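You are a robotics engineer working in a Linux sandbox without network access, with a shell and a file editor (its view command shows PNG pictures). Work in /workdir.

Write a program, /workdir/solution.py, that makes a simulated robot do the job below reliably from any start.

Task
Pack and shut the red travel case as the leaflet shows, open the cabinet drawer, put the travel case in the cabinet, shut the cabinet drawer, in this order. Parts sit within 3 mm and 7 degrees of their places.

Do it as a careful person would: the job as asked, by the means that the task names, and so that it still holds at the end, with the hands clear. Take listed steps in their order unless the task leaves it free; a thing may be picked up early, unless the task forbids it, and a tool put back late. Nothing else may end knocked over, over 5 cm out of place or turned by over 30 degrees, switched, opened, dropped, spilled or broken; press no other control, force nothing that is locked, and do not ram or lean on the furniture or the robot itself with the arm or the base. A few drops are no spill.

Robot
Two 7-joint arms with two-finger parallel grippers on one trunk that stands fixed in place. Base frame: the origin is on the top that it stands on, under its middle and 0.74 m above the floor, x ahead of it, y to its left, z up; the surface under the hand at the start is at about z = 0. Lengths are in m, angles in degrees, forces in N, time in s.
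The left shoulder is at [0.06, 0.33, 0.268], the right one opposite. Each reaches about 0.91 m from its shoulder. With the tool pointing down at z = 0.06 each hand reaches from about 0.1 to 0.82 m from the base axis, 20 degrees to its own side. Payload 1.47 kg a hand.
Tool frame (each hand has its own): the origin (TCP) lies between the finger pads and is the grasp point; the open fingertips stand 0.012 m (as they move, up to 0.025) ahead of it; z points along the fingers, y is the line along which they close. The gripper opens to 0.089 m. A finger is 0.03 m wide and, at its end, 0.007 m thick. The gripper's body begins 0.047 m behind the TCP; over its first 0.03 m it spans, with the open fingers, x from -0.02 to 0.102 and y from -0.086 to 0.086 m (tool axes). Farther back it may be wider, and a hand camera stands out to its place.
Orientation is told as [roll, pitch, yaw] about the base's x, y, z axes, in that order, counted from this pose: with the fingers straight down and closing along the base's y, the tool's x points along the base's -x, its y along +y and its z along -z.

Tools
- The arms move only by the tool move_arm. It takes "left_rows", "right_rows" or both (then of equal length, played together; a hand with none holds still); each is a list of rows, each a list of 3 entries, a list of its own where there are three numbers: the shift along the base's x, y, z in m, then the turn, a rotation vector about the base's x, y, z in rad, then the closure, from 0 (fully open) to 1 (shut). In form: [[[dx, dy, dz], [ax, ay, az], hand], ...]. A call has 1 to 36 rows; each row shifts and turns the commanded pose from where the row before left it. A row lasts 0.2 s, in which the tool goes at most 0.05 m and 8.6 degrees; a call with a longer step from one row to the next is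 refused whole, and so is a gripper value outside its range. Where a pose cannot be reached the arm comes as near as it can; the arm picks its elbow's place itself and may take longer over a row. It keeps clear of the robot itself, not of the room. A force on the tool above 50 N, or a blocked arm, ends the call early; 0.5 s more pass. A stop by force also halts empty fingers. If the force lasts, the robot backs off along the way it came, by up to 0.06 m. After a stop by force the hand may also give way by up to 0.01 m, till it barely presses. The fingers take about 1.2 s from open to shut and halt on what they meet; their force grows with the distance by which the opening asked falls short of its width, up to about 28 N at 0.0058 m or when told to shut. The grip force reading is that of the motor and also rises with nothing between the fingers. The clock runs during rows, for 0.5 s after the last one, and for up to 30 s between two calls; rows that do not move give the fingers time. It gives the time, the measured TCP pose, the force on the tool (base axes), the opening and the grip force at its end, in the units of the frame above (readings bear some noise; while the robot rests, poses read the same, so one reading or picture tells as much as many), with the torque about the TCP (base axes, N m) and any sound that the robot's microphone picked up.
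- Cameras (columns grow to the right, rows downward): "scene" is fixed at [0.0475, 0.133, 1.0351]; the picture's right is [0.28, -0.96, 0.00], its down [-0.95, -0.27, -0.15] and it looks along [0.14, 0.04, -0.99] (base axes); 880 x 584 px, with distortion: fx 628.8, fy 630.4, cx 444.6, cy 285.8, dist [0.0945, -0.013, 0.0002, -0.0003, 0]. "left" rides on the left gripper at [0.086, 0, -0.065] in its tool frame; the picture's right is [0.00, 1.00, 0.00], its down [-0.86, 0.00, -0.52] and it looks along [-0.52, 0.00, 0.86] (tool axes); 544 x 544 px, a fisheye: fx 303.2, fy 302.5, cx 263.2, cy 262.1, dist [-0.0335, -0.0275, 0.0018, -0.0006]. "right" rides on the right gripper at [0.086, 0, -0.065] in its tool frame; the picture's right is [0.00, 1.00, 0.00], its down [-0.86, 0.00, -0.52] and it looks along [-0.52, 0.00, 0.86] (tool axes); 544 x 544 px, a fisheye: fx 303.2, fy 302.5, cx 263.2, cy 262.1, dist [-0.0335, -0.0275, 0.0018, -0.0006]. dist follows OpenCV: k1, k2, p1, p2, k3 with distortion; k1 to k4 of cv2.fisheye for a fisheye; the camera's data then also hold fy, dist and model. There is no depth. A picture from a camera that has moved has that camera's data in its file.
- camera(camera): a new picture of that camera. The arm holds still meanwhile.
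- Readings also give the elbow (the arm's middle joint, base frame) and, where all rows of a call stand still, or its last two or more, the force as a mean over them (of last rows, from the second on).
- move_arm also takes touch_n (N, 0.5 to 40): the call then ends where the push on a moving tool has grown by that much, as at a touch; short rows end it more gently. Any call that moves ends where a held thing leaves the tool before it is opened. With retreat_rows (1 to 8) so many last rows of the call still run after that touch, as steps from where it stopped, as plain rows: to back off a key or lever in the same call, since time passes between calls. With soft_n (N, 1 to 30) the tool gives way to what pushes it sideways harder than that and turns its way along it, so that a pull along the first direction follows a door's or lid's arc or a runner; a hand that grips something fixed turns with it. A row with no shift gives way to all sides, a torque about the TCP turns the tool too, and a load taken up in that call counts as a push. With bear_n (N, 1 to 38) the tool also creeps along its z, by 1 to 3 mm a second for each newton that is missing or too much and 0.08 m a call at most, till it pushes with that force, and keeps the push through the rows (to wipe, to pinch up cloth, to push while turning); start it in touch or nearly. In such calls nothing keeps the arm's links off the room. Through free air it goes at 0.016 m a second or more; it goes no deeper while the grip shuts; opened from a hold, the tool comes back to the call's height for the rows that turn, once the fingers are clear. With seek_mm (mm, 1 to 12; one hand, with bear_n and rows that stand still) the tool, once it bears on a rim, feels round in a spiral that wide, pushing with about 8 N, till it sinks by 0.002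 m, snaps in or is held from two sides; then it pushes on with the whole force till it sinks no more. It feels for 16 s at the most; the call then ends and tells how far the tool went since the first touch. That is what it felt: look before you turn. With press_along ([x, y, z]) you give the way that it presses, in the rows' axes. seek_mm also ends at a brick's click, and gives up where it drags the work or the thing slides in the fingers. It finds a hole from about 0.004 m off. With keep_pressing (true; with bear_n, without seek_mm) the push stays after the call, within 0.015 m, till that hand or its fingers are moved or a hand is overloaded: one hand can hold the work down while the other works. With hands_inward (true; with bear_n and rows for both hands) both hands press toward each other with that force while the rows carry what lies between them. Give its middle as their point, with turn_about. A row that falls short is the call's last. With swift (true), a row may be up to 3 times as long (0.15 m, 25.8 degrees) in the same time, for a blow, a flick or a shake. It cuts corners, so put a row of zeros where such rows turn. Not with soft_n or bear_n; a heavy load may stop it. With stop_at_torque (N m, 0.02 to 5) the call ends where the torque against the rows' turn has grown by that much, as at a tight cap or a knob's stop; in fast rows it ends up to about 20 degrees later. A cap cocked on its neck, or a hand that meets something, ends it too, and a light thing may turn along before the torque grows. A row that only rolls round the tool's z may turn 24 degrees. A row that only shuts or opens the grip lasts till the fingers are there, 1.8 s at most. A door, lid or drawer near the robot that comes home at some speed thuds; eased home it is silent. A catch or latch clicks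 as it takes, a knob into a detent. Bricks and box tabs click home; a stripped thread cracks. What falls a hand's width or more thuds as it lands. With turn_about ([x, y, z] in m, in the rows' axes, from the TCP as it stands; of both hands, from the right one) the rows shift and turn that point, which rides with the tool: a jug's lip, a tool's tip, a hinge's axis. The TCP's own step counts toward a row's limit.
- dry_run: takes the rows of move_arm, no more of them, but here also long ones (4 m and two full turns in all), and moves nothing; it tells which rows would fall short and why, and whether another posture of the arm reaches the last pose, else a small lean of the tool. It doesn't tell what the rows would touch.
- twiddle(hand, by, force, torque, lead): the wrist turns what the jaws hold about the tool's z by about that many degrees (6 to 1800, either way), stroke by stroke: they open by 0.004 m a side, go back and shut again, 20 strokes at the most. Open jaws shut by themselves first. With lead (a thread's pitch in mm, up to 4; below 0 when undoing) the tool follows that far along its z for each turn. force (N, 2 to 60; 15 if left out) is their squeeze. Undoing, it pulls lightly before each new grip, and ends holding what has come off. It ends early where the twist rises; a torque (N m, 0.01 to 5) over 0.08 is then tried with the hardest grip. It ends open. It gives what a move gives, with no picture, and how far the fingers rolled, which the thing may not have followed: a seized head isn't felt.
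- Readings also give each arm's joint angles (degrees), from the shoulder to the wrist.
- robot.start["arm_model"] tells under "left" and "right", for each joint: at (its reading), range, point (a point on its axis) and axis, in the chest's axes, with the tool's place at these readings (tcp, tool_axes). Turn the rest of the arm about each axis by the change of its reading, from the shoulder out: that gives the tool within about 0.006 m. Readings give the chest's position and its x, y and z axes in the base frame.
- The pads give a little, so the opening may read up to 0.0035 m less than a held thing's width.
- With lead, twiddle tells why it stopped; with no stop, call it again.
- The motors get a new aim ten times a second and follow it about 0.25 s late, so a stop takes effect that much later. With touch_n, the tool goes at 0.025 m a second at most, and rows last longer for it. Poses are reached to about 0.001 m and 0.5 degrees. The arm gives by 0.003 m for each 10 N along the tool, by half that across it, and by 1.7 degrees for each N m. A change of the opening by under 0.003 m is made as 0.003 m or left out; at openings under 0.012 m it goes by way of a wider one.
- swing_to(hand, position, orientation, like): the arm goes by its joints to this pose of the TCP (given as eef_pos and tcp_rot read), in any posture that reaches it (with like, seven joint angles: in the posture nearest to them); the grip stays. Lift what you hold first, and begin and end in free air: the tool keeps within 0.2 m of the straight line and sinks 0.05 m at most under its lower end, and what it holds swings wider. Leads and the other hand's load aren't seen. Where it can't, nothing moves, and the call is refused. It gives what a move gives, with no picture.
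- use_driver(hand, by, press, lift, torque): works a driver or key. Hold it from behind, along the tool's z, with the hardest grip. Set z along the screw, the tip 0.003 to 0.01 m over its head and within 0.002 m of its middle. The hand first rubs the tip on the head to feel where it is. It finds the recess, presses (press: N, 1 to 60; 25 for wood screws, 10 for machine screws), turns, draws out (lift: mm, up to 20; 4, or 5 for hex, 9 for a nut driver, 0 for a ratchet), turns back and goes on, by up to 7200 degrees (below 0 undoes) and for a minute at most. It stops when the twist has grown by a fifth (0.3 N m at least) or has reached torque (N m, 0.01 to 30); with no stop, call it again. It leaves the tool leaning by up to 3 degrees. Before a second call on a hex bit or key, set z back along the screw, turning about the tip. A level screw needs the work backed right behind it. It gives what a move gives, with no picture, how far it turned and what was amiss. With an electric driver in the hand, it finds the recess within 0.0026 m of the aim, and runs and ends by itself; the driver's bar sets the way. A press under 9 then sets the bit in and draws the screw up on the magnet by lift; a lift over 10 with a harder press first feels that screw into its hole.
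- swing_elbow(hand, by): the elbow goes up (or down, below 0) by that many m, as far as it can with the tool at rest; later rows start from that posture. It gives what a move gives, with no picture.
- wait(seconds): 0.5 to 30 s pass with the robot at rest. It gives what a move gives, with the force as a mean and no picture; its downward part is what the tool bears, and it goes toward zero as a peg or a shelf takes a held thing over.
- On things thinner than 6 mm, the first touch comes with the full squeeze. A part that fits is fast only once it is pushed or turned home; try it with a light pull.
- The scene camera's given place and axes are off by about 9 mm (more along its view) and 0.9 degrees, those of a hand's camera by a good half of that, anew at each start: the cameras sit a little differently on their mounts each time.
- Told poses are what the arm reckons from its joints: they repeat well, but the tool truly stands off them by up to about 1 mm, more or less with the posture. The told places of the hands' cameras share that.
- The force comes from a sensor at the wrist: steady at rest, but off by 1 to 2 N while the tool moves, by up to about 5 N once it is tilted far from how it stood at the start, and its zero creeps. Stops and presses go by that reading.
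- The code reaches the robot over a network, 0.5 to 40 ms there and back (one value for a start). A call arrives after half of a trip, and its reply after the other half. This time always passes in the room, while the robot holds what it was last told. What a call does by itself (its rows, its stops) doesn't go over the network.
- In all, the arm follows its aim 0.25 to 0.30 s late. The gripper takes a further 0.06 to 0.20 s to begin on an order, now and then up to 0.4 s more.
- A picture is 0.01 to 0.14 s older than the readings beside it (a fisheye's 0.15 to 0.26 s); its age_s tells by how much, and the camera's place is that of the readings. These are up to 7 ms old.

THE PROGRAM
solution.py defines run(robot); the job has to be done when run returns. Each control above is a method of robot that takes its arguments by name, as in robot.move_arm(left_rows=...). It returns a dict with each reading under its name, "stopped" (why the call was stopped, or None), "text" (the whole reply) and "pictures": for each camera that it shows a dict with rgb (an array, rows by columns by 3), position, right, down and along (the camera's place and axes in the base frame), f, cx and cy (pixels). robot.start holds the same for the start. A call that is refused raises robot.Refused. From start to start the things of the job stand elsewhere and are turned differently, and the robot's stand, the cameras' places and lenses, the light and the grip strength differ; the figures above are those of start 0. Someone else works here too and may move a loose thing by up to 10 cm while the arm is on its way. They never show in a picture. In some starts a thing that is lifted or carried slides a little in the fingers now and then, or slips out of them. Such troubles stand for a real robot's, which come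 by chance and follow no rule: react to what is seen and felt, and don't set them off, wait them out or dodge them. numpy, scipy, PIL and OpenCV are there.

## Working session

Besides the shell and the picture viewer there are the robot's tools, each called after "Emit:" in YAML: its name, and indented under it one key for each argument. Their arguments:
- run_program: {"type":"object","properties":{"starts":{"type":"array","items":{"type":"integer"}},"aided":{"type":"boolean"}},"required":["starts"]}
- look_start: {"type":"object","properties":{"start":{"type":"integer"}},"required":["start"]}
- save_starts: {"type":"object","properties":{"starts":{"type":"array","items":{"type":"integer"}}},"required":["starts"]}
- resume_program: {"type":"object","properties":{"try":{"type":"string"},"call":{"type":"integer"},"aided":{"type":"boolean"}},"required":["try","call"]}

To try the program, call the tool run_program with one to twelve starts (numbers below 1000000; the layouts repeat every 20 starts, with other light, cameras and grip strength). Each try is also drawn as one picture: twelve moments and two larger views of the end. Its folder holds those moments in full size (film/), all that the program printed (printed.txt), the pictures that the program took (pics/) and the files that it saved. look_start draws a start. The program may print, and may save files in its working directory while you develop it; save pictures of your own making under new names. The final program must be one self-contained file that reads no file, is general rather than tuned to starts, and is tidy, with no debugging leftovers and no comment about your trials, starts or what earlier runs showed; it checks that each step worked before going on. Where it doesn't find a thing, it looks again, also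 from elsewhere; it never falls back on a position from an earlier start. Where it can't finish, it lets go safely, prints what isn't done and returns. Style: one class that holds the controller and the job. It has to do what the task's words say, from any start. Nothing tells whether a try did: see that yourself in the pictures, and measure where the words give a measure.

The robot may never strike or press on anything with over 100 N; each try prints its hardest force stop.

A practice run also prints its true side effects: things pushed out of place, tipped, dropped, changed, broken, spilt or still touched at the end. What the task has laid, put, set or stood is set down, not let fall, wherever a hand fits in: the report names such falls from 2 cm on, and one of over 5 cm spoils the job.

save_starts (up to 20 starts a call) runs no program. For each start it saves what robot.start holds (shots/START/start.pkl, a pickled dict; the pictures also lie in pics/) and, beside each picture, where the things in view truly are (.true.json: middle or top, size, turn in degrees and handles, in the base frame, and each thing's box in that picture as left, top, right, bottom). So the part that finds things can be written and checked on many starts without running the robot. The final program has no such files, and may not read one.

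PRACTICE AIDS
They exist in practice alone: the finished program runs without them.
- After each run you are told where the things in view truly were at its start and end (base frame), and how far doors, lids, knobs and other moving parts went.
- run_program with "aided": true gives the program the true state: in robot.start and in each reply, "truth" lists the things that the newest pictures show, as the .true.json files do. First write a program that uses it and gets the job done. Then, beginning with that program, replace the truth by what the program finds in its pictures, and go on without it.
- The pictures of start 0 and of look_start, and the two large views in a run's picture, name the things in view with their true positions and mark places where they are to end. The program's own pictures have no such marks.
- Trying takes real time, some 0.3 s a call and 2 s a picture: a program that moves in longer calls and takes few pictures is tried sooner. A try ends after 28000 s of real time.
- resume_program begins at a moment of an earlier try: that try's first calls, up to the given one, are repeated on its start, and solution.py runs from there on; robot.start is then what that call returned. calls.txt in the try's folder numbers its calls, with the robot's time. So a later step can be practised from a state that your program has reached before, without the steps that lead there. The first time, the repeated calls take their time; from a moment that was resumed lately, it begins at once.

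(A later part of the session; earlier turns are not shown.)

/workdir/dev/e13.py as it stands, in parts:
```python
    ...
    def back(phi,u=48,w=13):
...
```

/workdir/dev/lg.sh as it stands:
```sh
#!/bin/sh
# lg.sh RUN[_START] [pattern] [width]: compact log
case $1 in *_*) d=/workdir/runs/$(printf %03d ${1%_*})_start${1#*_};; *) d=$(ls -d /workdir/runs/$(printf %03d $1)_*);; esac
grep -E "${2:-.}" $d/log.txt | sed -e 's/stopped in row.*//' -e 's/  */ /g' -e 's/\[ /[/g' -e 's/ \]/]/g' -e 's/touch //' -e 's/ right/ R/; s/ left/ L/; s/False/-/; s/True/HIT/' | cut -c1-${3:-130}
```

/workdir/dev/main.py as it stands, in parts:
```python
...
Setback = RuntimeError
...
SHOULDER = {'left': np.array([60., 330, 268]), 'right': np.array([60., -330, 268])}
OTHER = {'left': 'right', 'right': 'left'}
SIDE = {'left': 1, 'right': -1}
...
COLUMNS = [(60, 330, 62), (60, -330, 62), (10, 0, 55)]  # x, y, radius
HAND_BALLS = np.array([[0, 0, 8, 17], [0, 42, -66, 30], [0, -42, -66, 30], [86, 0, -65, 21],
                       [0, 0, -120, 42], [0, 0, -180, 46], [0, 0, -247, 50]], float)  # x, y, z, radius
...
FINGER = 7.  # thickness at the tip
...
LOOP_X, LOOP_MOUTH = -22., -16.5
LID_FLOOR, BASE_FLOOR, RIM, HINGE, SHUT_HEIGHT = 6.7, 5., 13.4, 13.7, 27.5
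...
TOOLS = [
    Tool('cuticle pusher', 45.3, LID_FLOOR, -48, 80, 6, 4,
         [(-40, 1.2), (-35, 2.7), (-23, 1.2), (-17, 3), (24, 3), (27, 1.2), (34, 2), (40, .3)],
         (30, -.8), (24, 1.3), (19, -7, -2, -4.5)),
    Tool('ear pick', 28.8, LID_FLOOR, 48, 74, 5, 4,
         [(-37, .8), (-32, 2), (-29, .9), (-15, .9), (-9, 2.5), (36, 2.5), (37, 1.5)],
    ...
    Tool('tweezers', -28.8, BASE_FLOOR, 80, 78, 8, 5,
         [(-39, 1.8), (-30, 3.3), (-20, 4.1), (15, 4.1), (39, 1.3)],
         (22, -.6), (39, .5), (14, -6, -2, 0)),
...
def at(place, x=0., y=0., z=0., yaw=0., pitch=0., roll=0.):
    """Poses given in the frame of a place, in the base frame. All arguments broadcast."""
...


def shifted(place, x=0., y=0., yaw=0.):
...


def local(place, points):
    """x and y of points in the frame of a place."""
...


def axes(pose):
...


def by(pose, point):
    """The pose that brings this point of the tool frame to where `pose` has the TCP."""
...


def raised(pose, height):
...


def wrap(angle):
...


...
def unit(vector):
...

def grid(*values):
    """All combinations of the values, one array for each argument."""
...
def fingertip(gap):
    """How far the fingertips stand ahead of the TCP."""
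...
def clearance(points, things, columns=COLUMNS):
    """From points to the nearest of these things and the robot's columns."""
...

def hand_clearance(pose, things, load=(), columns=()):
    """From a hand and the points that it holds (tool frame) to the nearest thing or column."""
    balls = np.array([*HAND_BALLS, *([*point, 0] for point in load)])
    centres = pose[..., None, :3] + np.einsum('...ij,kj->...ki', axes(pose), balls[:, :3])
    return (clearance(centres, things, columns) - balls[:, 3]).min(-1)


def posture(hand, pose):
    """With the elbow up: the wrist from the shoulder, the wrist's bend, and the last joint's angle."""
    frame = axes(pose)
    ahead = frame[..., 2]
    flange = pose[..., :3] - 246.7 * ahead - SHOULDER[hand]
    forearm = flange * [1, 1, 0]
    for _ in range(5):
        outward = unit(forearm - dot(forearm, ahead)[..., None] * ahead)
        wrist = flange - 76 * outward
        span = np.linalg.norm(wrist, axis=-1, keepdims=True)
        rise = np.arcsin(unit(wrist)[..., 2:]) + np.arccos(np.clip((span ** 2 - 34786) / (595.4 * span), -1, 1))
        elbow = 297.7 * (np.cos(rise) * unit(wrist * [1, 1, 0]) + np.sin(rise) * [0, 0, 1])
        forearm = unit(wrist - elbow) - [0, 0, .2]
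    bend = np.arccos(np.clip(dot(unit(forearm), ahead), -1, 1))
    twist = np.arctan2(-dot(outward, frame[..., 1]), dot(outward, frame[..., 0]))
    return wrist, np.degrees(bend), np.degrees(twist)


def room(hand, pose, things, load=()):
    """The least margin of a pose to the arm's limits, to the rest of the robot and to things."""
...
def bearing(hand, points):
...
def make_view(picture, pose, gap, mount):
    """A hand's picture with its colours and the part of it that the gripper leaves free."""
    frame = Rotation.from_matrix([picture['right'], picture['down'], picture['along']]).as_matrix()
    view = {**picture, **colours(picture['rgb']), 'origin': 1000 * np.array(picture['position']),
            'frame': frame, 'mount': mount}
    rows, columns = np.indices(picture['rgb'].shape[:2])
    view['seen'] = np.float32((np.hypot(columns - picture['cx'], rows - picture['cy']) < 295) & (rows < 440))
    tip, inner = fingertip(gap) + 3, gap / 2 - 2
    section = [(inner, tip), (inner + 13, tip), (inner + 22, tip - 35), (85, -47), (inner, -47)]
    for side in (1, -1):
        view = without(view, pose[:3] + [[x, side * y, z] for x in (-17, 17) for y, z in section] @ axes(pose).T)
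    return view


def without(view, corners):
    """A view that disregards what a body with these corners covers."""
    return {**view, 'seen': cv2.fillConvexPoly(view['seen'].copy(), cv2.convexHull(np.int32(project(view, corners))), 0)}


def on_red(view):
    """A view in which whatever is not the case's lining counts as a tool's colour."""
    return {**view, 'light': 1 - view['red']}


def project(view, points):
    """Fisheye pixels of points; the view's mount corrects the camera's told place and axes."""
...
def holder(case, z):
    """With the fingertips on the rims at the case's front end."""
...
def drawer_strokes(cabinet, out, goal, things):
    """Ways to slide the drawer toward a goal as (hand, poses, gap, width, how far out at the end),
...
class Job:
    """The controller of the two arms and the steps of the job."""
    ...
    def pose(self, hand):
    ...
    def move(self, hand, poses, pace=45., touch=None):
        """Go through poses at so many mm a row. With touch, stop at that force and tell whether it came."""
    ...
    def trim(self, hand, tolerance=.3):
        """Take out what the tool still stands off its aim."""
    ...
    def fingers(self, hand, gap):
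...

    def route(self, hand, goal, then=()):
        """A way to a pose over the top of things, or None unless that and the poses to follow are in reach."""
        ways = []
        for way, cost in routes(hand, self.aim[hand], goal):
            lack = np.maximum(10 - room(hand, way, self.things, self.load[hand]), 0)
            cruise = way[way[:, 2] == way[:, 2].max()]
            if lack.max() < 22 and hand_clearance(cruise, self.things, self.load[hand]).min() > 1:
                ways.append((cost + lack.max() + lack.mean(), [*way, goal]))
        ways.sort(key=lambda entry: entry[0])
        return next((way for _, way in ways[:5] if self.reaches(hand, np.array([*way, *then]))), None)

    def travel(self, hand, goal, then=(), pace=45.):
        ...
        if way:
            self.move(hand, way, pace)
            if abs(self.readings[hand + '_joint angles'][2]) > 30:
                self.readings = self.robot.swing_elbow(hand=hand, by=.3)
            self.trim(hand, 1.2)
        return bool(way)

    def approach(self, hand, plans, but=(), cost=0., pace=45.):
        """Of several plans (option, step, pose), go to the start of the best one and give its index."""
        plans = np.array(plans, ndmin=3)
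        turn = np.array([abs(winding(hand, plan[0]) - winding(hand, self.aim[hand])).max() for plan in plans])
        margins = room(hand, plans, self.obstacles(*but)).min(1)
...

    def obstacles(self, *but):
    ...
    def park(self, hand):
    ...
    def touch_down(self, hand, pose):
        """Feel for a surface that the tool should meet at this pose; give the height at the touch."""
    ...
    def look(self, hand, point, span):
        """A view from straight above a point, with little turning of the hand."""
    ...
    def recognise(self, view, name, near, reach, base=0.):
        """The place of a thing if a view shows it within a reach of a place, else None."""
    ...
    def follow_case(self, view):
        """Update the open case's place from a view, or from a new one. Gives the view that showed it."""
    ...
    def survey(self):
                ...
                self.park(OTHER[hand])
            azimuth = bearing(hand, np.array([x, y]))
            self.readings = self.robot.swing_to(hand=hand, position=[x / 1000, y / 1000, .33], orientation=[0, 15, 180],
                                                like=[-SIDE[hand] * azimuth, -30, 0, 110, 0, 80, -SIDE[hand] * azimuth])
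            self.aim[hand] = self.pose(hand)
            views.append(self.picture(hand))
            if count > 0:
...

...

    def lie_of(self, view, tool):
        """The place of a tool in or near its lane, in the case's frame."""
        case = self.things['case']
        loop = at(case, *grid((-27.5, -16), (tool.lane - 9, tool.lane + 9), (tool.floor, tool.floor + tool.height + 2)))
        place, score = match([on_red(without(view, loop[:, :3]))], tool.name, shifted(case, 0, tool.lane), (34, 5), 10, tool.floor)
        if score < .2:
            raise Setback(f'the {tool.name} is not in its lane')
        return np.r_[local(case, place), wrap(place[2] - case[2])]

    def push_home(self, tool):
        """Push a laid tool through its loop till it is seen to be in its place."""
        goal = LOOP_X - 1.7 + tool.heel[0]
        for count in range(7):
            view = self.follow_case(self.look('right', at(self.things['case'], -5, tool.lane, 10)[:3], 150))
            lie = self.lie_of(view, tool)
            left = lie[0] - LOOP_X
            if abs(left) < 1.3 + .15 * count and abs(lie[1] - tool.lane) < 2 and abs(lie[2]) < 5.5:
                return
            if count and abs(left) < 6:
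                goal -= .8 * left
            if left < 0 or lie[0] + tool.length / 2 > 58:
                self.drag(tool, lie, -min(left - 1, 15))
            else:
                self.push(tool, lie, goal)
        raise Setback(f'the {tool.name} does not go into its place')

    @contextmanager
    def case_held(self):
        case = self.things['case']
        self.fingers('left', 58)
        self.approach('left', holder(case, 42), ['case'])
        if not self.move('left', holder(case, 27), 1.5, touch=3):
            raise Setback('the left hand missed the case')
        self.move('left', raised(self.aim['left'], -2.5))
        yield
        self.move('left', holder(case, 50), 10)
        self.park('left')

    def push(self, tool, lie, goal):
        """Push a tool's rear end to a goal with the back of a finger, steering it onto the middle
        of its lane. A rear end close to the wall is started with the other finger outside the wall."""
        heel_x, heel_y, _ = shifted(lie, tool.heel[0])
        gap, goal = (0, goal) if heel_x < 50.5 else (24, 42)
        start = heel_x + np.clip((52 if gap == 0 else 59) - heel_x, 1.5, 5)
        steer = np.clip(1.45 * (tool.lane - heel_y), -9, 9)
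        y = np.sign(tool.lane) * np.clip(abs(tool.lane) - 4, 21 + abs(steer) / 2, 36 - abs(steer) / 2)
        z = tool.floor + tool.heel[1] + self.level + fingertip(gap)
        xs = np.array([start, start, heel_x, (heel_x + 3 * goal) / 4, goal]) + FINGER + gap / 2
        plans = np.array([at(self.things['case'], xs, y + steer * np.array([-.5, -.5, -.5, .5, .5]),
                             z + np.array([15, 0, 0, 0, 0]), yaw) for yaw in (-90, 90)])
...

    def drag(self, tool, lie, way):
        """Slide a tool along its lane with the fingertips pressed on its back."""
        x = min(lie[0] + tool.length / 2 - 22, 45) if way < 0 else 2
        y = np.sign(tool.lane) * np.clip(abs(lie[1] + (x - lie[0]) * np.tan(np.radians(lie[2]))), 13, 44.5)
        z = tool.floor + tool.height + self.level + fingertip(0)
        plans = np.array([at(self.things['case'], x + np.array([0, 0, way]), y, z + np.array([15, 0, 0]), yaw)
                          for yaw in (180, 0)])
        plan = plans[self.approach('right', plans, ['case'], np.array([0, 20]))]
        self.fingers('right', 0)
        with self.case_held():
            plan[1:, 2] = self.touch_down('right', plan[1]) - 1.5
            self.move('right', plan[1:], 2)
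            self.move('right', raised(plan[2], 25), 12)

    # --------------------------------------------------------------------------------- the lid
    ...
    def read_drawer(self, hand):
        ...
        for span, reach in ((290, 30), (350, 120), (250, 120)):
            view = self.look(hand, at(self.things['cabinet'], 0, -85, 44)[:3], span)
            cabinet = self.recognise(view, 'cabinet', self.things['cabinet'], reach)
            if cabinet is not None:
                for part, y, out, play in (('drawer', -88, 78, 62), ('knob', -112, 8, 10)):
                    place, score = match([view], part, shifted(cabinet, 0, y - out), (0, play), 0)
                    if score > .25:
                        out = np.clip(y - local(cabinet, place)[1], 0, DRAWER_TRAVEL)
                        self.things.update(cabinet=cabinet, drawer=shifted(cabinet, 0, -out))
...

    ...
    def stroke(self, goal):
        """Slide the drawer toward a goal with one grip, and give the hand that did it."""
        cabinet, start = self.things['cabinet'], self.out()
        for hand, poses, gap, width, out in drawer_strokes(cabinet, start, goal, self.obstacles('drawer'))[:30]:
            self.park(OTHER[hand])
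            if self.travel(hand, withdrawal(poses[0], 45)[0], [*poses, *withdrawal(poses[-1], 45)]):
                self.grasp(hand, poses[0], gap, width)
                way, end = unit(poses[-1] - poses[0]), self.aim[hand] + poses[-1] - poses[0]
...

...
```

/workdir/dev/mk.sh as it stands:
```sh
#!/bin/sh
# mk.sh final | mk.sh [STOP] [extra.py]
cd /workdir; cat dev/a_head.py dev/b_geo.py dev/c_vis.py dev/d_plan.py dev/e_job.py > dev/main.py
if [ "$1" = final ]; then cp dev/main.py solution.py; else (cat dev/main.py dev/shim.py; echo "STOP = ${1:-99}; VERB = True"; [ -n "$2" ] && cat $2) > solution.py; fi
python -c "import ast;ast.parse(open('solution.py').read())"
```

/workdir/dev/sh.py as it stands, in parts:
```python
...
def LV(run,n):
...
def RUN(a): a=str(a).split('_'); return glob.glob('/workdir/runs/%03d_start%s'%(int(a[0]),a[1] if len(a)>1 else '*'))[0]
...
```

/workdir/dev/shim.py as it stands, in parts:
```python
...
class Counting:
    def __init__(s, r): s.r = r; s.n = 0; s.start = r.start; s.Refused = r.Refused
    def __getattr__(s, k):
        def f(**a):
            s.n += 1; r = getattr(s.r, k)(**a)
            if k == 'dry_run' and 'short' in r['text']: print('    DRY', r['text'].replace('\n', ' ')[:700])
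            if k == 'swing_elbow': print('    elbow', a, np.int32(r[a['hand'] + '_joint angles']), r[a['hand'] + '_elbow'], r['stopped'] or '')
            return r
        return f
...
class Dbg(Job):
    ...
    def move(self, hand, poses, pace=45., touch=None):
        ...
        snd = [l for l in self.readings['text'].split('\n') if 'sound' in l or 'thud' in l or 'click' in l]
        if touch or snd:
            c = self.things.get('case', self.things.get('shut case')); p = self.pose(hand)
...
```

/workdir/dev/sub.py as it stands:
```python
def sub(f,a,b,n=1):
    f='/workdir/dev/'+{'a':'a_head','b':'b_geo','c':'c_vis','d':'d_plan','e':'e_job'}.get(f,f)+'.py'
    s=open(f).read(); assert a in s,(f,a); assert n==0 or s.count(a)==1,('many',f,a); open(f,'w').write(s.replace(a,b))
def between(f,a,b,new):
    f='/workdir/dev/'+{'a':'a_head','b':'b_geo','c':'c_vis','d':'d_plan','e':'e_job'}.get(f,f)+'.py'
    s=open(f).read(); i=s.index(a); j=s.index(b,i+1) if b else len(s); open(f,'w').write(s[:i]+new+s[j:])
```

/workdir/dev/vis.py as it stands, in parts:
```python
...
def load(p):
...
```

View /workdir/v/a.png

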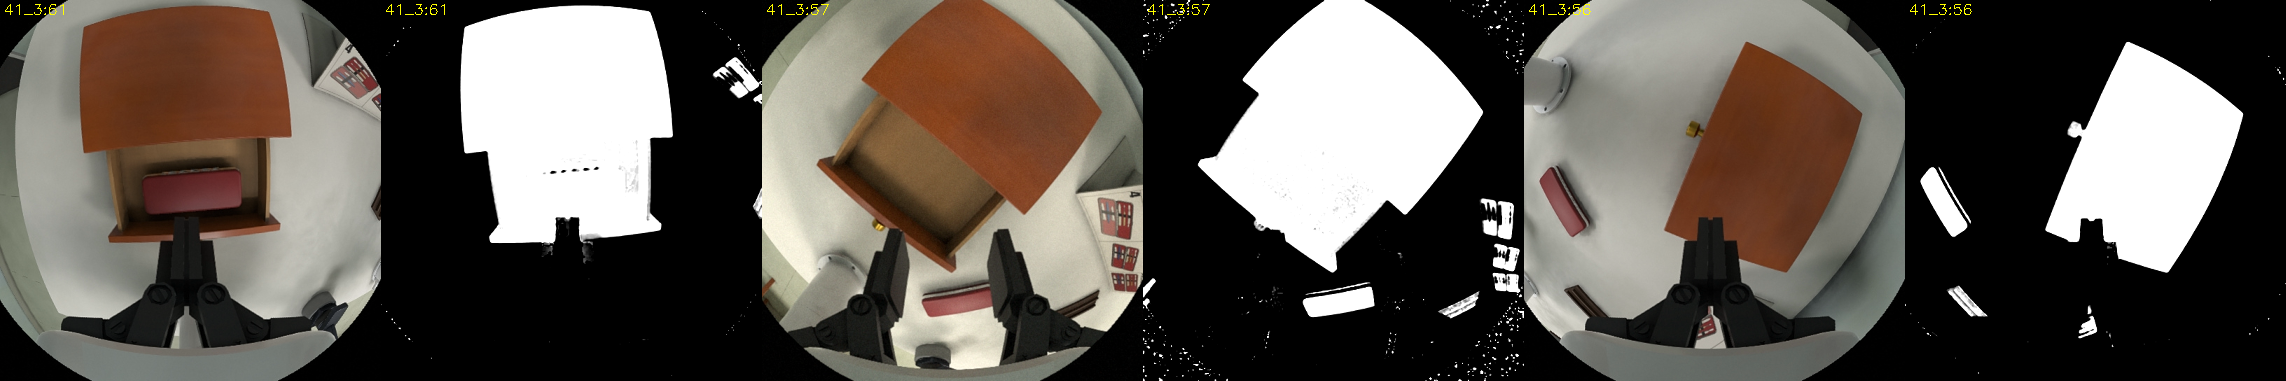

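```bash
cd /workdir && cat > /tmp/p.py <<'E'
exec(open('dev/sub.py').read())
between('b','def hand_clearance(','def posture(','''def hand_balls(pose, load=()):
    """Centres and radii of balls that cover a hand and the points that it holds (tool frame)."""
    balls = np.array([*HAND_BALLS, *([*point, 0] for point in load)])
    return pose[..., None, :3] + np.einsum('...ij,kj->...ki', axes(pose), balls[:, :3]), balls[:, 3]


def hand_clearance(pose, things, load=(), columns=()):
    """From a hand to the nearest thing or column."""
    centres, radii = hand_balls(pose, load)
    return (clearance(centres, things, columns) - radii).min(-1)


def hands_apart(poses, other):
    (centres, radii), (others, _) = hand_balls(poses), hand_balls(other)
    return (np.linalg.norm(centres[..., None, :] - others, axis=-1) - radii[:, None] - radii).min((-1, -2))


''')
sub('e','''            lack = np.maximum(10 - room(hand, way, self.things, self.load[hand]), 0)
''','''            apart = hands_apart(way, self.aim[OTHER[hand]])
            lack = np.maximum(10 - np.minimum(room(hand, way, self.things, self.load[hand]), apart), 0)
''')
sub('e','''            if abs(self.readings[hand + '_joint angles'][2]) > 30:
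                self.readings = self.robot.swing_elbow(hand=hand, by=.3)
''','')
sub('e','''    def route(self, hand''','''    def swing(self, hand, pose, joints):
        """Go to a pose by the joints, with the upper arm untwisted and the last four joints near these."""
        azimuth = bearing(hand, posture(hand, pose)[0] + SHOULDER[hand])
        self.readings = self.robot.swing_to(hand=hand, position=(pose[:3] / 1000).tolist(),
                                            orientation=pose[:2:-1].tolist(), like=[-SIDE[hand] * azimuth, 0, 0, *joints])
        self.aim[hand] = self.pose(hand)

    def untwist(self, hand):
        """Undo the twist that the upper arm gathers as it moves, which would narrow its reach."""
        joints = self.readings[hand + '_joint angles']
        if abs(joints[2]) > 45 and not len(self.load[hand]):
            with suppress(Setback, self.robot.Refused):
                self.move(hand, raised(self.aim[hand], 60 - np.clip(hand_clearance(self.aim[hand], self.things), 20, 60)))
                self.swing(hand, self.aim[hand], joints[3:])

    def route(self, hand''')
sub('e','''        plans = np.array(plans, ndmin=3)
''','''        self.untwist(hand)
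        plans = np.array(plans, ndmin=3)
''')
sub('e','''            azimuth = bearing(hand, np.array([x, y]))
            self.readings = self.robot.swing_to(hand=hand, position=[x / 1000, y / 1000, .33], orientation=[0, 15, 180],
                                                like=[-SIDE[hand] * azimuth, -30, 0, 110, 0, 80, -SIDE[hand] * azimuth])
            self.aim[hand] = self.pose(hand)
''','''            pose = np.array([x, y, 330., 180, 15, 0])
            self.swing(hand, pose, [110, 0, 80, -SIDE[hand] * bearing(hand, pose)])
''')
sub('e','''        cabinet, start = self.things['cabinet'], self.out()
        for hand, poses, gap, width, out in drawer_strokes(cabinet, start, goal, self.obstacles('drawer'))[:30]:
            self.park(OTHER[hand])
''','''        cabinet, start = self.things['cabinet'], self.out()
        for hand, poses, gap, width, out in drawer_strokes(cabinet, start, goal, self.obstacles('drawer'))[:30]:
            self.park(OTHER[hand])
            self.untwist(hand)
''')
sub('e',"at(self.things['cabinet'], 0, -85, 44)[:3], span)","at(self.things['cabinet'], 0, -85 - self.out() / 2, 44)[:3], span)")
sub('e','''                for part, y, out, play in (('drawer', -88, 78, 62), ('knob', -112, 8, 10)):''','''                for part, y, out, play, least in (('drawer', -88, 78, 62, .45), ('knob', -112, 8, 10, .22)):''')
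sub('e','''                    if score > .25:
                        out = np.clip''','''                    if score > least:
                        out = np.clip''')
between('c','def without(','def on_red(','''def covered(view, corners):
    """The pixels that a body with these corners covers."""
    return cv2.fillConvexPoly(0 * view['seen'], cv2.convexHull(np.int32(project(view, corners))), 1)


def masked(view, keep):
    return {**view, 'seen': view['seen'] * keep}


''')
sub('c','''        view = without(view, pose[:3] + [[x, side * y, z] for x in (-17, 17) for y, z in section] @ axes(pose).T)
''','''        view['seen'] *= 1 - covered(view, pose[:3] + [[x, side * y, z] for x in (-17, 17) for y, z in section] @ axes(pose).T)
''')
between('e','    def lie_of(','    def push_home(','''    def lie_of(self, view, tool):
        """The place of a tool in or near its lane, in the case's frame."""
        case = self.things['case']
        lining = at(case, *grid(np.linspace(-66, 66, 5), np.sign(tool.lane) * np.array([4, 53.5]), [RIM]))
        loop = at(case, *grid((-27.5, -16), (tool.lane - 9, tool.lane + 9), (tool.floor, tool.floor + tool.height + 2)))
        view = masked(on_red(view), covered(view, lining[:, :3]) * (1 - covered(view, loop[:, :3])))
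        place, score = match([view], tool.name, shifted(case, 0, tool.lane), (34, 5), 10, tool.floor)
        if score < .2:
            raise Setback(f'the {tool.name} is not in its lane')
        return np.r_[local(case, place), wrap(place[2] - case[2])]

''')
sub('shim',"""            if k == 'swing_elbow': print('    elbow', a, np.int32(r[a['hand'] + '_joint angles']), r[a['hand'] + '_elbow'], r['stopped'] or '')
""","""            if k == 'swing_to': print('    swing', a['hand'], np.int32(s.last[a['hand'] + '_joint angles']), np.int32(r[a['hand'] + '_joint angles']), r['stopped'] or '')
            if 'left_joint angles' in r: s.last = r
""")
sub('shim',"s.start = r.start;","s.start = s.last = r.start;")
sub('shim',"""            s.n += 1; r = getattr(s.r, k)(**a)
""","""            s.n += 1
            try: r = getattr(s.r, k)(**a)
            except s.Refused as e: print('    REFUSED', k, str(e)[:200]); raise
""")
E
python /tmp/p.py; cat > dev/lies.py <<'E'
# offline lie_of on stored pictures against the truth
exec(open('/workdir/dev/sh.py').read().split("if __name__")[0])
import collections
R=collections.defaultdict(list); _m=match
def match(*a):
    global SC; r=_m(*a); SC=r[1]; return r
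for a in sys.argv[1:]:
    run=RUN(a); marks=[eval(l) for l in open(run+'/marks.txt')]; seen=set()
    for m in marks:
        tool=[t for t in TOOLS if t.name==m[1]]
        if not tool or m[3]>7 or (m[0],m[1]) in seen: continue
        tool=tool[0]; v=LV(run,m[0]); j=Job.__new__(Job); j.things=dict(v['things'])
        j.things['case']=j.recognise(v,'case',j.things['case'],25)
        if j.things['case'] is None: continue
        g=lambda x: np.r_[1000*np.array(x['centre'][:2]),x['yaw']]
        t=g([x for k,x in v['T'].items() if k.endswith(tool.name)][0]); h=shifted(g(v['T']['travel case']),0,29.3); t=np.r_[local(h,t),wrap(t[2]-h[2])]
        key=(tool.name,round(t[0]/2))
        if key in seen: continue
        seen.add(key)
        try: l=j.lie_of(v,tool)
        except Setback: print('fail',a,m[0],tool.name,SC); continue
        R[tool.name,t[0]<-12].append(np.r_[l-t,SC])
        if abs(l-t)[0]>2.2: print('big',a,m[0],tool.name,l,t,SC)
for k in sorted(R): x=np.array(R[k]); print(k,len(x),'mean',x.mean(0),'sd',x.std(0),'min score %.2f'%x[:,3].min())
E
python dev/lies.py 41_1 41_2 41_3 41_4 41_5 41_6 37_0 36_1 36_2 36_3 2>&1 | tail -30
```

```text
big 41_2 45 tweezers [ 13.2 -28.    0. ] [ 10.61 -28.71  -1.  ] 0.7498181
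big 41_6 43 tweezers [ 14.  -26.8   0. ] [ 11.3  -28.71   0.  ] 0.7605055
('cuticle pusher', np.False_) 9 mean [-0.05  0.58  0.11  0.68] sd [0.64 0.26 0.61 0.02] min score 0.66
('cuticle pusher', np.True_) 16 mean [ 0.71  0.45 -0.28  0.57] sd [0.74 0.48 0.35 0.01] min score 0.54
('ear pick', np.False_) 9 mean [-1.04  0.34  0.11  0.69] sd [0.61 0.32 0.39 0.02] min score 0.66
('ear pick', np.True_) 10 mean [-0.26  0.21  0.2   0.57] sd [0.4  0.49 0.4  0.02] min score 0.53
('fingernail clipper', np.False_) 8 mean [-0.19  0.7   0.    0.79] sd [0.19 0.41 0.   0.03] min score 0.75
('fingernail clipper', np.True_) 10 mean [-0.05  0.58 -0.1   0.57] sd [0.39 0.39 0.3  0.03] min score 0.52
('nail file', np.False_) 13 mean [0.29 0.31 0.   0.7 ] sd [0.6  0.43 0.52 0.04] min score 0.64
('nail file', np.True_) 10 mean [-0.08  0.26  0.15  0.63] sd [0.43 0.3  0.45 0.02] min score 0.60
('toenail clipper', np.False_) 7 mean [0.01 0.04 0.07 0.64] sd [0.66 1.32 0.82 0.1 ] min score 0.49
('toenail clipper', np.True_) 6 mean [0.09 0.82 0.25 0.54] sd [0.56 0.4  0.38 0.04] min score 0.48
('tweezers', np.False_) 9 mean [1.32 0.69 0.22 0.75] sd [0.91 0.49 0.48 0.04] min score 0.69
('tweezers', np.True_) 6 mean [ 0.97  0.28 -0.25  0.66] sd [0.27 0.28 0.38 0.01] min score 0.64
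```

```bash
cd /workdir && cat > /tmp/p.py <<'E'
exec(open('dev/sub.py').read())
sub('a',"[(-39, 1.8), (-30, 3.3), (-20, 4.1), (15, 4.1), (39, 1.3)]","[(-38, 1.8), (-29, 3.3), (-19, 4.1), (16, 4.1), (40, 1.3)]")
sub('a',"[(-40, 1.2), (-35, 2.7), (-23, 1.2), (-17, 3), (24, 3), (27, 1.2), (34, 2), (40, .3)]","[(-39.5, 1.2), (-34.5, 2.7), (-22.5, 1.2), (-16.5, 3), (24.5, 3), (27.5, 1.2), (34.5, 2), (40.5, .3)]")
between('e','    def drag(','    # -----','''    def drag(self, tool, lie, way):
        """Slide a tool along its lane with a corner of the fingertips pressed on its back."""
        x, y, _ = shifted(lie, min(tool.heel[0] - 5, 50 - lie[0]))
        z = tool.floor + tool.height + self.level
        plans = np.array([by(at(self.things['case'], x + np.array([0, 0, way]), y, z + np.array([15, 0, 0]), yaw, 25 * side),
                             [-15 * side, 0, fingertip(0)]) for yaw, side in product((-90, 90), (1, -1))])
        plan = plans[self.approach('right', plans, ['case'])]
        self.fingers('right', 0)
        with self.case_held():
            plan[1:, 2] = self.touch_down('right', plan[1]) - 2.5
            self.move('right', plan[1:], 2)
            self.move('right', raised(plan[2], 25), 12)

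''')
sub('shim',"        if touch or snd:","        if touch or snd or (pace == 2 and VERB):")
E
python /tmp/p.py; cat > dev/extra.py <<'E'
def test(self):
    for tool in TOOLS:
        for way in (4, -4, None):
            view = self.follow_case(self.look('right', at(self.things['case'], -5, tool.lane, 10)[:3], 150))
            lie = self.lie_of(view, tool)
            if way: self.drag(tool, lie, way)
Dbg.shut_case = test
E
python dev/rs.py 41_6 11 12; rm dev/extra.py
```

```text
041_start6 483
```

Emit:
resume_program:
  try: "041_start6"
  call: 483
  aided: true

```text
start 6: the program ran to its end; ended at 1144 s after 291 calls; force stops 1, the hardest at 50 N; side effects: none; picture: runs/042_start6/film.png
truly, at the start (base frame, m): travel case middle [0.406, -0.07, 0.007], turned -4.0 degrees; knurled cuticle pusher middle [0.311, -0.305, 0.02], turned -81.0 degrees; brass ear pick middle [0.406, -0.29, 0.02], turned -81.0 degrees; pocket nail file middle [0.342, -0.3, 0.02], turned -81.0 degrees; fingernail clipper middle [0.279, -0.31, 0.021], turned -81.0 degrees; slant tweezers middle [0.437, -0.285, 0.021], turned -81.0 degrees; toenail clipper middle [0.374, -0.295, 0.022], turned -81.0 degrees; cabinet drawer middle [0.367, 0.246, 0.034], slid to 0.0 (shut 0.0, open 0.135); one drawer cabinet middle [0.391, 0.23, 0.046], turned -124.0 degrees; manicure leaflet middle [0.628, -0.228, 0.133], turned -96.0 degrees; knurled cuticle pusher elastic middle [0.389, 0.006, 0.009], slid to -0.0 (shut 0.0, open 0.004); brass ear pick elastic middle [0.388, -0.011, 0.009], slid to -0.0 (shut 0.0, open 0.004); pocket nail file elastic middle [0.387, -0.027, 0.009], slid to -0.0 (shut 0.0, open 0.004); travel case lid middle [0.41, -0.012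, 0.004], turned to 180.0 degrees (shut 0.0, open 180.0); fingernail clipper elastic middle [0.385, -0.052, 0.007], slid to -0.0 (shut 0.0, open 0.004); tool rest middle [0.358, -0.297, 0.009], turned -81.0 degrees
truly, at the end (base frame, m): travel case middle [0.332, -0.124, 0.007], turned -141.0 degrees; knurled cuticle pusher middle [0.401, -0.165, 0.009], turned -142.0 degrees; brass ear pick middle [0.384, -0.155, 0.009], turned -142.0 degrees; pocket nail file middle [0.378, -0.141, 0.009], turned -138.0 degrees; fingernail clipper middle [0.359, -0.123, 0.008], turned -141.0 degrees; slant tweezers middle [0.352, -0.109, 0.007], turned -140.0 degrees; toenail clipper middle [0.342, -0.097, 0.009], turned -142.0 degrees; cabinet drawer middle [0.367, 0.246, 0.034], slid to 0.0 (shut 0.0, open 0.135); toenail clipper elastic middle [0.339, -0.098, 0.009], slid to 0.0007 (shut 0.0, open 0.004); slant tweezers elastic middle [0.35, -0.111, 0.008], slid to 0.0005 (shut 0.0, open 0.004); fingernail clipper elastic middle [0.36, -0.123, 0.008], slid to 0.0004 (shut 0.0, open 0.004); pocket nail file elastic middle [0.375, -0.142, 0.009], slid to 0.0003 (shut 0.0, open 0.004); travel case lid middle [0.369, -0.169, 0.004], turned to 180.0 degrees (shut 0.0, open 180.0); brass ear pick elastic middle [0.386, -0.155, 0.009], slid to 0.0003 (shut 0.0, open 0.004); knurled cuticle pusher elastic middle [0.396, -0.168, 0.009], slid to 0.0003 (shut 0.0, open 0.004); tool rest middle [0.358, -0.298, 0.009], turned -81.0 degrees
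truly, parts that move: cabinet drawer slides from 0 (shut) to 135 (open) mm: 0 at the start, 0 to 0 on the way, 0 at the end; knurled cuticle pusher elastic slides from 0 (shut) to 4 (open) mm: -0 at the start, -0 to 0.3 on the way, 0.3 at the end; brass ear pick elastic slides from 0 (shut) to 4 (open) mm: -0 at the start, -0 to 0.3 on the way, 0.3 at the end; pocket nail file elastic slides from 0 (shut) to 4 (open) mm: -0 at the start, -0 to 0.3 on the way, 0.3 at the end; travel case lid turns from 0 (shut) to 180 (open) degrees: 180 at the start, 179.9 to 181 on the way, 180 at the end; fingernail clipper elastic slides from 0 (shut) to 4 (open) mm: -0 at the start, -0 to 0.4 on the way, 0.4 at the end; toenail clipper elastic slides from 0 (shut) to 4 (open) mm: -0 at the start, -0 to 0.8 on the way, 0.7 at the end; slant tweezers elastic slides from 0 (shut) to 4 (open) mm: -0 at the start, -0 to 0.6 on the way, 0.5 at the end
shut the case: the left arm stopped: stopped in row 5 (right hand): the force on the tool passed its limit at 50 N (the readings are from after the stop); the commanded pose is now the measured one
Done.
```

```bash
cd /workdir && dev/lg.sh 42 'lie_of|swing|REF|DRY|^[a-z]| R (HIT|-)' 120 | awk '/R -/{n++; if(n%2) next} {print}' | head -70
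```

```text
 swing R [3 -6 53 146 -18 42 118] [55 -3 0 146 -25 44 123] 
 lie_of cuticle pusher [-22.8 46.5 -1.5]
 lie_of cuticle pusher [-22.8 46.5 -1.5]
shut the case: the L arm stopped: 
 lie_of cuticle pusher [-24.4 46.5 -1.5]
 lie_of cuticle pusher [-24.4 46.1 -1.]
 lie_of cuticle pusher [-27.2 46.5 -1.]
 lie_of ear pick [-21.6 28. -0.5]
 lie_of ear pick [-21.2 28.4 0.]
 lie_of ear pick [-21.6 28. -1.5]
 lie_of nail file [-23.2 13.1 2.5]
 lie_of nail file [-20.8 12.7 2.5]
 lie_of nail file [-25.2 12.7 2.5]
 lie_of fingernail clipper [-21.2 -12.3 0.]
 lie_of fingernail clipper [-20.4 -12.3 0.]
 lie_of fingernail clipper [-22. -11.9 0.]
 lie_of toenail clipper [-21.2 -44.9 0.]
 lie_of toenail clipper [-21.6 -44.5 0.]
 lie_of toenail clipper [-24.8 -43.7 -1.]
 lie_of tweezers [-22. -28. 0.]
 lie_of tweezers [-22.8 -28. 0.]
 lie_of tweezers [-25.2 -27.6 0.5]
```

```bash
cd /workdir && dev/lg.sh 42 'lie_of|swing|REF|DRY|^[a-z]| (right|left) (True|False)' 120 | head -50
```

```text
 swing R [3 -6 53 146 -18 42 118] [55 -3 0 146 -25 44 123] 
 lie_of cuticle pusher [-22.8 46.5 -1.5]
 L HIT [418.7 -83.1 32.5 -138.6 -25.2 -0.2] off [0.4 0. 5.5] F [-0.6 1. 0.8] gap 58.0 
 R - [393.7 -170.7 43.9 131.2 24.9 -0.1] off [0.7 0.5 0.4] F [0.4 -0.4 -0.6] gap 0.0 
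 R HIT [393.6 -170.2 40.1 131.2 24.9 -0.1] off [0.6 1. 5.6] F [0.1 -0.4 -0.2] gap 0.0 
 R - [391.4 -173. 40. 131.1 24.8 -0.5] off [1.4 0.8 2.4] F [1.4 0.8 3.1] gap 0.0 
 lie_of cuticle pusher [-22.8 46.5 -1.5]
 L HIT [418.1 -86.6 32.1 -139.3 -24.9 0.] off [1.3 -0.1 5.1] F [-0.1 1. 0.5] gap 58.0 
 R - [391.5 -173.3 43.5 131. 24.8 0.4] off [0.9 0.9 0.] F [0.2 -0.1 -0.6] gap 0.0 
 R HIT [391.3 -173.3 40. 131. 24.8 0.4] off [0.7 0.9 5.5] F [0.2 -0.1 -0.3] gap 0.0 
 R - [392.7 -172.2 40. 131. 24.8 0.3] off [-0.9 -0.6 2.5] F [-1.7 -2.2 5.9] gap 0.0 
shut the case: the L arm stopped: 
 lie_of cuticle pusher [-24.4 46.5 -1.5]
 L HIT [417.1 -86.9 32.7 -139.3 -24.8 -0.1] off [0. 0.1 5.7] F [-0.4 1.3 0.9] gap 58.0 
 R - [391.6 -172.6 43.8 131. 25. 0.] off [-0.3 1. 0.3] F [0.5 -0.1 -0.5] gap 0.0 
 R HIT [391.8 -172.5 39.9 131. 24.9 0.] off [-0.1 1.1 5.4] F [0.2 -0.2 0.] gap 0.0 
 R - [389.5 -175.9 39.9 130.5 24.8 -0.4] off [0.7 0.3 2.5] F [1.2 1.4 3.7] gap 0.0 
 lie_of cuticle pusher [-24.4 46.1 -1.]
 L HIT [415.8 -92. 32.2 -139.6 -24.8 0.] off [0.9 -0.5 5.2] F [-0.2 0.8 0.8] gap 58.0 
 R - [388.2 -177.1 43.7 130.1 24.9 0.] off [-0.3 0.6 0.2] F [0.3 -0.3 -0.6] gap 0.0 
 R HIT [387.9 -177.4 40.1 130.1 24.9 0.] off [-0.6 0.3 5.6] F [0.4 -0.4 -0.1] gap 0.0 
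 R - [391.7 -175.4 39.7 130.1 24.9 0.] off [0.1 -0.3 2.1] F [-2.2 -2. 5.3] gap 0.0 
 lie_of cuticle pusher [-27.2 46.5 -1.]
 lie_of ear pick [-21.6 28. -0.5]
 L HIT [415.3 -91.1 32.4 -139.5 -24.8 0.2] off [-0.2 0.1 5.4] F [-0.4 0.5 0.5] gap 58.0 
 R - [367. -173.8 43.6 130.5 24.7 0.1] off [0.7 0.4 0.1] F [0.4 -0.3 -0.5] gap 0.0 
 R HIT [366.6 -173.8 39.5 130.6 24.7 0.2] off [0.3 0.4 5.] F [0.4 -0.1 0.1] gap 0.0 
 R - [363.9 -176. 39.6 130.3 25.2 -0.5] off [0.7 0.8 2.6] F [1.7 0.5 3.1] gap 0.0 
 lie_of ear pick [-21.2 28.4 0.]
 L HIT [414.8 -92.9 31.8 -139.6 -25.1 0.] off [0.9 0.5 4.8] F [-0.5 1.3 0.8] gap 58.0 
 R - [364.1 -177.4 42.9 130.2 24.9 -0.1] off [-0.2 -0.5 -0.6] F [0.2 -0.2 -0.6] gap 0.0 
 R HIT [364.1 -176.9 38.9 130.2 24.9 -0.1] off [-0.2 0. 4.4] F [0.7 -0.5 0.] gap 0.0 
 R - [367.3 -174.9 37. 130.2 24.9 -0.1] off [-0. -0.6 0.6] F [0.8 -0.5 -0.4] gap 0.0 
 lie_of ear pick [-21.6 28. -1.5]
 lie_of nail file [-23.2 13.1 2.5]
 L HIT [413.9 -93.9 32.4 -139.9 -24.9 -0.1] off [0.2 -0.2 5.4] F [-0.7 1.2 0.8] gap 58.0 
 R - [354.6 -167. 43.4 130.1 24.9 0.] off [-0. -0.2 -0.1] F [0.5 -0.2 -0.8] gap 0.0 
 R HIT [354.8 -167. 39.7 130.1 24.8 0.] off [0.2 -0.2 5.2] F [0.6 -0.2 -0.2] gap 0.0 
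 R - [352.8 -168.1 39.6 129.9 24.8 -0.4] off [1.2 1.3 2.4] F [1.6 0.6 3.] gap 0.0 
 lie_of nail file [-20.8 12.7 2.5]
 L HIT [413.5 -94.2 32.5 -140. -25. 0.1] off [-0.3 -0.2 5.5] F [-0.7 0.6 0.6] gap 58.0 
 R - [352. -168.5 44. 130.2 25. 0.1] off [-0.5 -0.2 0.5] F [0.6 -0.3 -0.9] gap 0.0 
 R HIT [352.2 -168.4 39.6 130.2 25. 0.1] off [-0.3 -0.1 5.1] F [0.5 -0.3 0.] gap 0.0 
 R - [355.4 -165.8 39.5 130.2 25. 0.1] off [-0.1 -0.1 2.4] F [-1.4 -1.9 5.1] gap 0.0 
 lie_of nail file [-25.2 12.7 2.5]
 lie_of fingernail clipper [-21.2 -12.3 0.]
 L HIT [413.3 -93.6 32.4 -140.3 -24.8 0.2] off [-0.5 0.3 5.4] F [-0.9 0.9 1.] gap 58.0 
 R - [345.8 -138.8 44.6 130. 25.1 0.1] off [-0.3 0. -0.2] F [0.6 -0.3 -0.7] gap 0.0 
 R HIT [345.8 -138.8 40.5 130. 25.1 0.1] off [-0.3 0. 4.7] F [0.5 -0.5 -0.4] gap 0.0 
 R - [344.4 -139.8 39.8 130. 25.1 -0.2] off [1.4 1.6 1.8] F [0.8 1.2 2.6] gap 0.0 
```

```bash
cd /workdir && cat > /tmp/p.py <<'E'
exec(open('dev/sub.py').read())
sub('e',"apart = hands_apart(way, self.aim[OTHER[hand]])","apart = hands_apart(way, self.aim[OTHER[hand]]) - 25")
between('e','    def push_home(','    # -----','''    def push_home(self, tool):
        """Push a laid tool through its loop till it is seen to be in its place. The pushes aim
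        a little short, since a tool is hard to bring back."""
        goal = LOOP_X + tool.heel[0]
        for count in range(7):
            view = self.follow_case(self.look('right', at(self.things['case'], -5, tool.lane, 10)[:3], 150))
            lie = self.lie_of(view, tool)
            left = lie[0] - LOOP_X
            if abs(left) < 1.3 + .15 * count and abs(lie[1] - tool.lane) < 2 and abs(lie[2]) < 5.5:
                return
            if count and abs(left) < 6:
                goal -= left - .7
            if left < 0 or lie[0] + tool.heel[0] > 58:
                self.drag(tool, lie, -min(left - 1, 15))
            else:
                self.push(tool, lie, goal)
        raise Setback(f'the {tool.name} does not go into its place')

    @contextmanager
    def case_held(self, depth):
        """Have the left hand bear on the case's front end, by that depth beyond the touch."""
        over = holder(self.things['case'], 42)
        away = by(over, [0, 0, 45])
        self.fingers('left', 58)
        self.approach('left', [away, over], ['case'])
        self.move('left', over, 15)
        if not self.move('left', raised(over, -15), 1.5, touch=3):
            raise Setback('the left hand missed the case')
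        self.move('left', raised(self.aim['left'], -depth))
        yield
        self.move('left', [over, away], 12)
        self.park('left')

    def push(self, tool, lie, goal):
        """Push a tool's rear end to a goal with the back of a finger, steering it onto the middle
        of its lane. A rear end close to the wall is started with the other finger outside the wall."""
        heel_x, heel_y, _ = shifted(lie, tool.heel[0])
        gap, goal = (0, goal) if heel_x < 50 else (24, 42)
        start = heel_x + min(((53.4 if gap == 0 else 60.4) - heel_x) / 2, 5)
        steer = np.clip(1.45 * (tool.lane - heel_y), -9, 9)
        y = np.sign(tool.lane) * np.clip(abs(tool.lane) - 4, 21 + abs(steer) / 2, 36 - abs(steer) / 2)
        z = tool.floor + tool.heel[1] + self.level + fingertip(gap)
        xs = np.array([start, start, heel_x, (heel_x + 3 * goal) / 4, goal]) + FINGER + gap / 2
        plans = np.array([at(self.things['case'], xs, y + steer * np.array([-.5, -.5, -.5, .5, .5]),
                             z + np.array([15, 0, 0, 0, 0]), yaw) for yaw in (-90, 90)])
        plan = plans[self.approach('right', plans, ['case'])]
        ahead = unit(plan[2] - plan[1])
        self.fingers('right', gap)
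        with self.case_held(2.5):
            self.trim('right')
            for _ in range(4):
                if not self.move('right', plan[1], 2, touch=2):
                    break
                plan[2:, 2] = self.aim['right'][2] + .4
                if plan[2, 2] < z + tool.height + .5:
                    break
                plan[1] += 1.2 * ahead
                plan[2:, 2] = z
                self.move('right', [raised(self.aim['right'], 2), raised(plan[1], 11)], 4)
            self.move('right', plan[2:], 3, touch=12)
            back = self.aim['right'] - 2 * ahead
            self.move('right', [back, raised(back, 25)], 12)

    def drag(self, tool, lie, way):
        """Slide a tool along its lane with the fingertips pressed on its back: flat along the lane,
        else across it with one corner."""
        x, y, _ = shifted(lie, min(tool.heel[0] - 5, 45 - lie[0]))
        z = tool.floor + tool.height + self.level
        plans = np.array([by(at(self.things['case'], x + np.array([0, 0, way]), y, z + np.array([15, 0, 0]), yaw, 20 * side),
                             [-13.5 * side, 0, fingertip(0)]) for yaw, side in [(180, 0), *product((-90, 90), (1, -1))]])
        plan = plans[self.approach('right', plans, ['case'], 20 * np.sign(range(5)))]
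        self.fingers('right', 0)
        with self.case_held(6):
            self.trim('right')
            plan[1:, 2] = self.touch_down('right', plan[1]) - 4
            self.move('right', plan[1:], 2)
            self.move('right', [raised(plan[2], 5), raised(plan[2], 25)], 8)

''')
sub('a',"[86, 0, -65, 21],","[50, 0, -62, 24], [86, 0, -65, 21],")
E
python /tmp/p.py; cat > dev/extra.py <<'E'
def test(self):
    for tool in TOOLS:
        for way in (4, None):
            view = self.follow_case(self.look('right', at(self.things['case'], -5, tool.lane, 10)[:3], 150))
            lie = self.lie_of(view, tool)
            if way: self.drag(tool, lie, way)
        self.push_home(tool)
Dbg.shut_case = test
E
python dev/rs.py 41_6 11 12; rm dev/extra.py
```

```text
041_start6 483
```

Emit:
resume_program:
  try: "041_start6"
  call: 483
  aided: true

```text
start 6: the program ran to its end; ended at 2320 s after 1066 calls; force stops 0; side effects: none; picture: runs/043_start6/film.png
truly, at the start (base frame, m): travel case middle [0.406, -0.07, 0.007], turned -4.0 degrees; knurled cuticle pusher middle [0.311, -0.305, 0.02], turned -81.0 degrees; brass ear pick middle [0.406, -0.29, 0.02], turned -81.0 degrees; pocket nail file middle [0.342, -0.3, 0.02], turned -81.0 degrees; fingernail clipper middle [0.279, -0.31, 0.021], turned -81.0 degrees; slant tweezers middle [0.437, -0.285, 0.021], turned -81.0 degrees; toenail clipper middle [0.374, -0.295, 0.022], turned -81.0 degrees; cabinet drawer middle [0.367, 0.246, 0.034], slid to 0.0 (shut 0.0, open 0.135); one drawer cabinet middle [0.391, 0.23, 0.046], turned -124.0 degrees; manicure leaflet middle [0.628, -0.228, 0.133], turned -96.0 degrees; knurled cuticle pusher elastic middle [0.389, 0.006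, 0.009], slid to -0.0 (shut 0.0, open 0.004); brass ear pick elastic middle [0.388, -0.011, 0.009], slid to -0.0 (shut 0.0, open 0.004); pocket nail file elastic middle [0.387, -0.027, 0.009], slid to -0.0 (shut 0.0, open 0.004); travel case lid middle [0.41, -0.012, 0.004], turned to 180.0 degrees (shut 0.0, open 180.0); fingernail clipper elastic middle [0.385, -0.052, 0.007], slid to -0.0 (shut 0.0, open 0.004); tool rest middle [0.358, -0.297, 0.009], turned -81.0 degrees
truly, at the end (base frame, m): travel case middle [0.277, -0.168, 0.007], turned -151.0 degrees; knurled cuticle pusher middle [0.334, -0.223, 0.009], turned -152.0 degrees; brass ear pick middle [0.323, -0.208, 0.009], turned -151.0 degrees; pocket nail file middle [0.316, -0.195, 0.009], turned -149.0 degrees; fingernail clipper middle [0.303, -0.172, 0.008], turned -150.0 degrees; slant tweezers middle [0.302, -0.155, 0.007], turned -152.0 degrees; toenail clipper middle [0.287, -0.144, 0.009], turned -151.0 degrees; cabinet drawer middle [0.367, 0.246, 0.034], slid to 0.0 (shut 0.0, open 0.135); slant tweezers elastic middle [0.297, -0.158, 0.008], slid to 0.0006 (shut 0.0, open 0.004); fingernail clipper elastic middle [0.305, -0.172, 0.008], slid to 0.0003 (shut 0.0, open 0.004); toenail clipper elastic middle [0.289, -0.144, 0.008], slid to 0.0003 (shut 0.0, open 0.004); pocket nail file elastic middle [0.317, -0.194, 0.009], slid to 0.0003 (shut 0.0, open 0.004); brass ear pick elastic middle [0.325, -0.208, 0.009], slid to 0.0003 (shut 0.0, open 0.004); travel case lid middle [0.305, -0.219, 0.004], turned to 180.0 degrees (shut 0.0, open 180.0); knurled cuticle pusher elastic middle [0.333, -0.223, 0.009], slid to 0.0003 (shut 0.0, open 0.004); tool rest middle [0.358, -0.298, 0.009],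 turned -81.0 degrees
truly, parts that move: cabinet drawer slides from 0 (shut) to 135 (open) mm: 0 at the start, 0 to 0 on the way, 0 at the end; knurled cuticle pusher elastic slides from 0 (shut) to 4 (open) mm: -0 at the start, -0 to 0.3 on the way, 0.3 at the end; brass ear pick elastic slides from 0 (shut) to 4 (open) mm: -0 at the start, -0 to 0.3 on the way, 0.3 at the end; pocket nail file elastic slides from 0 (shut) to 4 (open) mm: -0 at the start, -0 to 0.3 on the way, 0.3 at the end; travel case lid turns from 0 (shut) to 180 (open) degrees: 180 at the start, 179.7 to 180.1 on the way, 180 at the end; fingernail clipper elastic slides from 0 (shut) to 4 (open) mm: -0 at the start, -0 to 0.5 on the way, 0.3 at the end; toenail clipper elastic slides from 0 (shut) to 4 (open) mm: 0.4 at the start, 0.2 to 0.4 on the way, 0.3 at the end; slant tweezers elastic slides from 0 (shut) to 4 (open) mm: 0.4 at the start, 0.4 to 0.7 on the way, 0.6 at the end
shut the case: the right arm stopped: stopped in row 1 (left hand): the held thing left the tool; the commanded pose is now the measured one
shut the case: the left arm finds no way there
shut the case: the left arm finds no way there
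shut the case: the tweezers does not go into its place
Not done: shut the case
```

```bash
cd /workdir && dev/lg.sh 43 'lie_of|swing|REF|DRY|^[a-z]|drag|MOVED.*case' 120 | head -50
```

```text
 swing R [3 -6 53 147 -18 42 118] [52 -3 3 146 -24 44 123] 
 lie_of cuticle pusher [-22.8 46.5 -1.5]
 drag None
 lie_of cuticle pusher [-22.4 46.5 -1.5]
 lie_of cuticle pusher [-22.8 46.5 -1.5]
 lie_of ear pick [-21.2 28.4 0.]
 drag None
 lie_of ear pick [-19.6 28.4 0.]
 lie_of ear pick [-19.6 28.4 0.]
 lie_of ear pick [-19.6 28. 0.]
 lie_of ear pick [-21.6 28. 0.]
 lie_of nail file [-24. 13.1 2.5]
 drag None
 lie_of nail file [-22. 12.7 2.]
 lie_of nail file [-22. 12.7 2.]
 lie_of fingernail clipper [-21.2 -12.3 0.]
 drag None
 lie_of fingernail clipper [-19.6 -12.3 -1.]
 lie_of fingernail clipper [-19.6 -12.3 -1.]
 lie_of fingernail clipper [-19.6 -12.3 -1.]
 lie_of fingernail clipper [-22.4 -12.7 0.]
 lie_of toenail clipper [-21.2 -44.9 0.]
 drag None
 lie_of toenail clipper [-20. -44.9 1.]
 lie_of toenail clipper [-20. -44.9 1.]
 lie_of toenail clipper [-20. -44.9 1.]
 lie_of toenail clipper [-20.4 -44.9 1.]
 lie_of toenail clipper [-20.8 -44.9 1.]
 lie_of tweezers [-28. -28.4 -1.]
 drag None
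 MOVED caset [-3 -3 0] -1; pushk [-3 -2 0] 0; pickb [-3 -2 0] 0; filep [-3 -3 0] 0; clipf [-3 -2 0] 0; twees [-3 -3 0] 0
 lie_of tweezers [-28.8 -28.4 -1.]
 lie_of tweezers [-28.4 -28.4 -1.]
 drag None
 MOVED caset [-3 -3 0] 0; pushk [-4 -3 0] 0; pickb [-4 -3 0] 0; filep [-3 -3 0] 0; clipf [-3 -3 0] 0; twees [-3 -3 0] -1
 lie_of tweezers [-28.4 -28.4 -1.]
 drag None
 MOVED caset [-5 -4 0] 0; pushk [-5 -5 0] 0; pickb [-4 -4 0] 0; filep [-5 -4 0] 0; clipf [-5 -4 0] 0; twees [-5 -4 0] 0;
 lie_of tweezers [-28.4 -28.4 -1.]
 drag None
 lie_of tweezers [-27.6 -28.4 -1.]
 drag None
 lie_of tweezers [-26.8 -28.8 -1.]
 drag None
 MOVED caset [-3 -2 0] 0; pushk [-3 -3 0] 0; pickb [-3 -2 0] 0; filep [-3 -2 0] -1; clipf [-3 -2 0] 0; twees [-3 -2 0] -
 lie_of tweezers [-26.8 -28.8 -0.5]
 drag None
 MOVED caset [-2 -3 0] 0; pickb [-2 -3 0] 0; filep [-2 -3 0] 0; clipf [-2 -3 0] 0; twees [-1 -3 0] 1
 lie_of tweezers [-27.2 -28.4 -0.5]
shut the case: the R arm stopped: 
```

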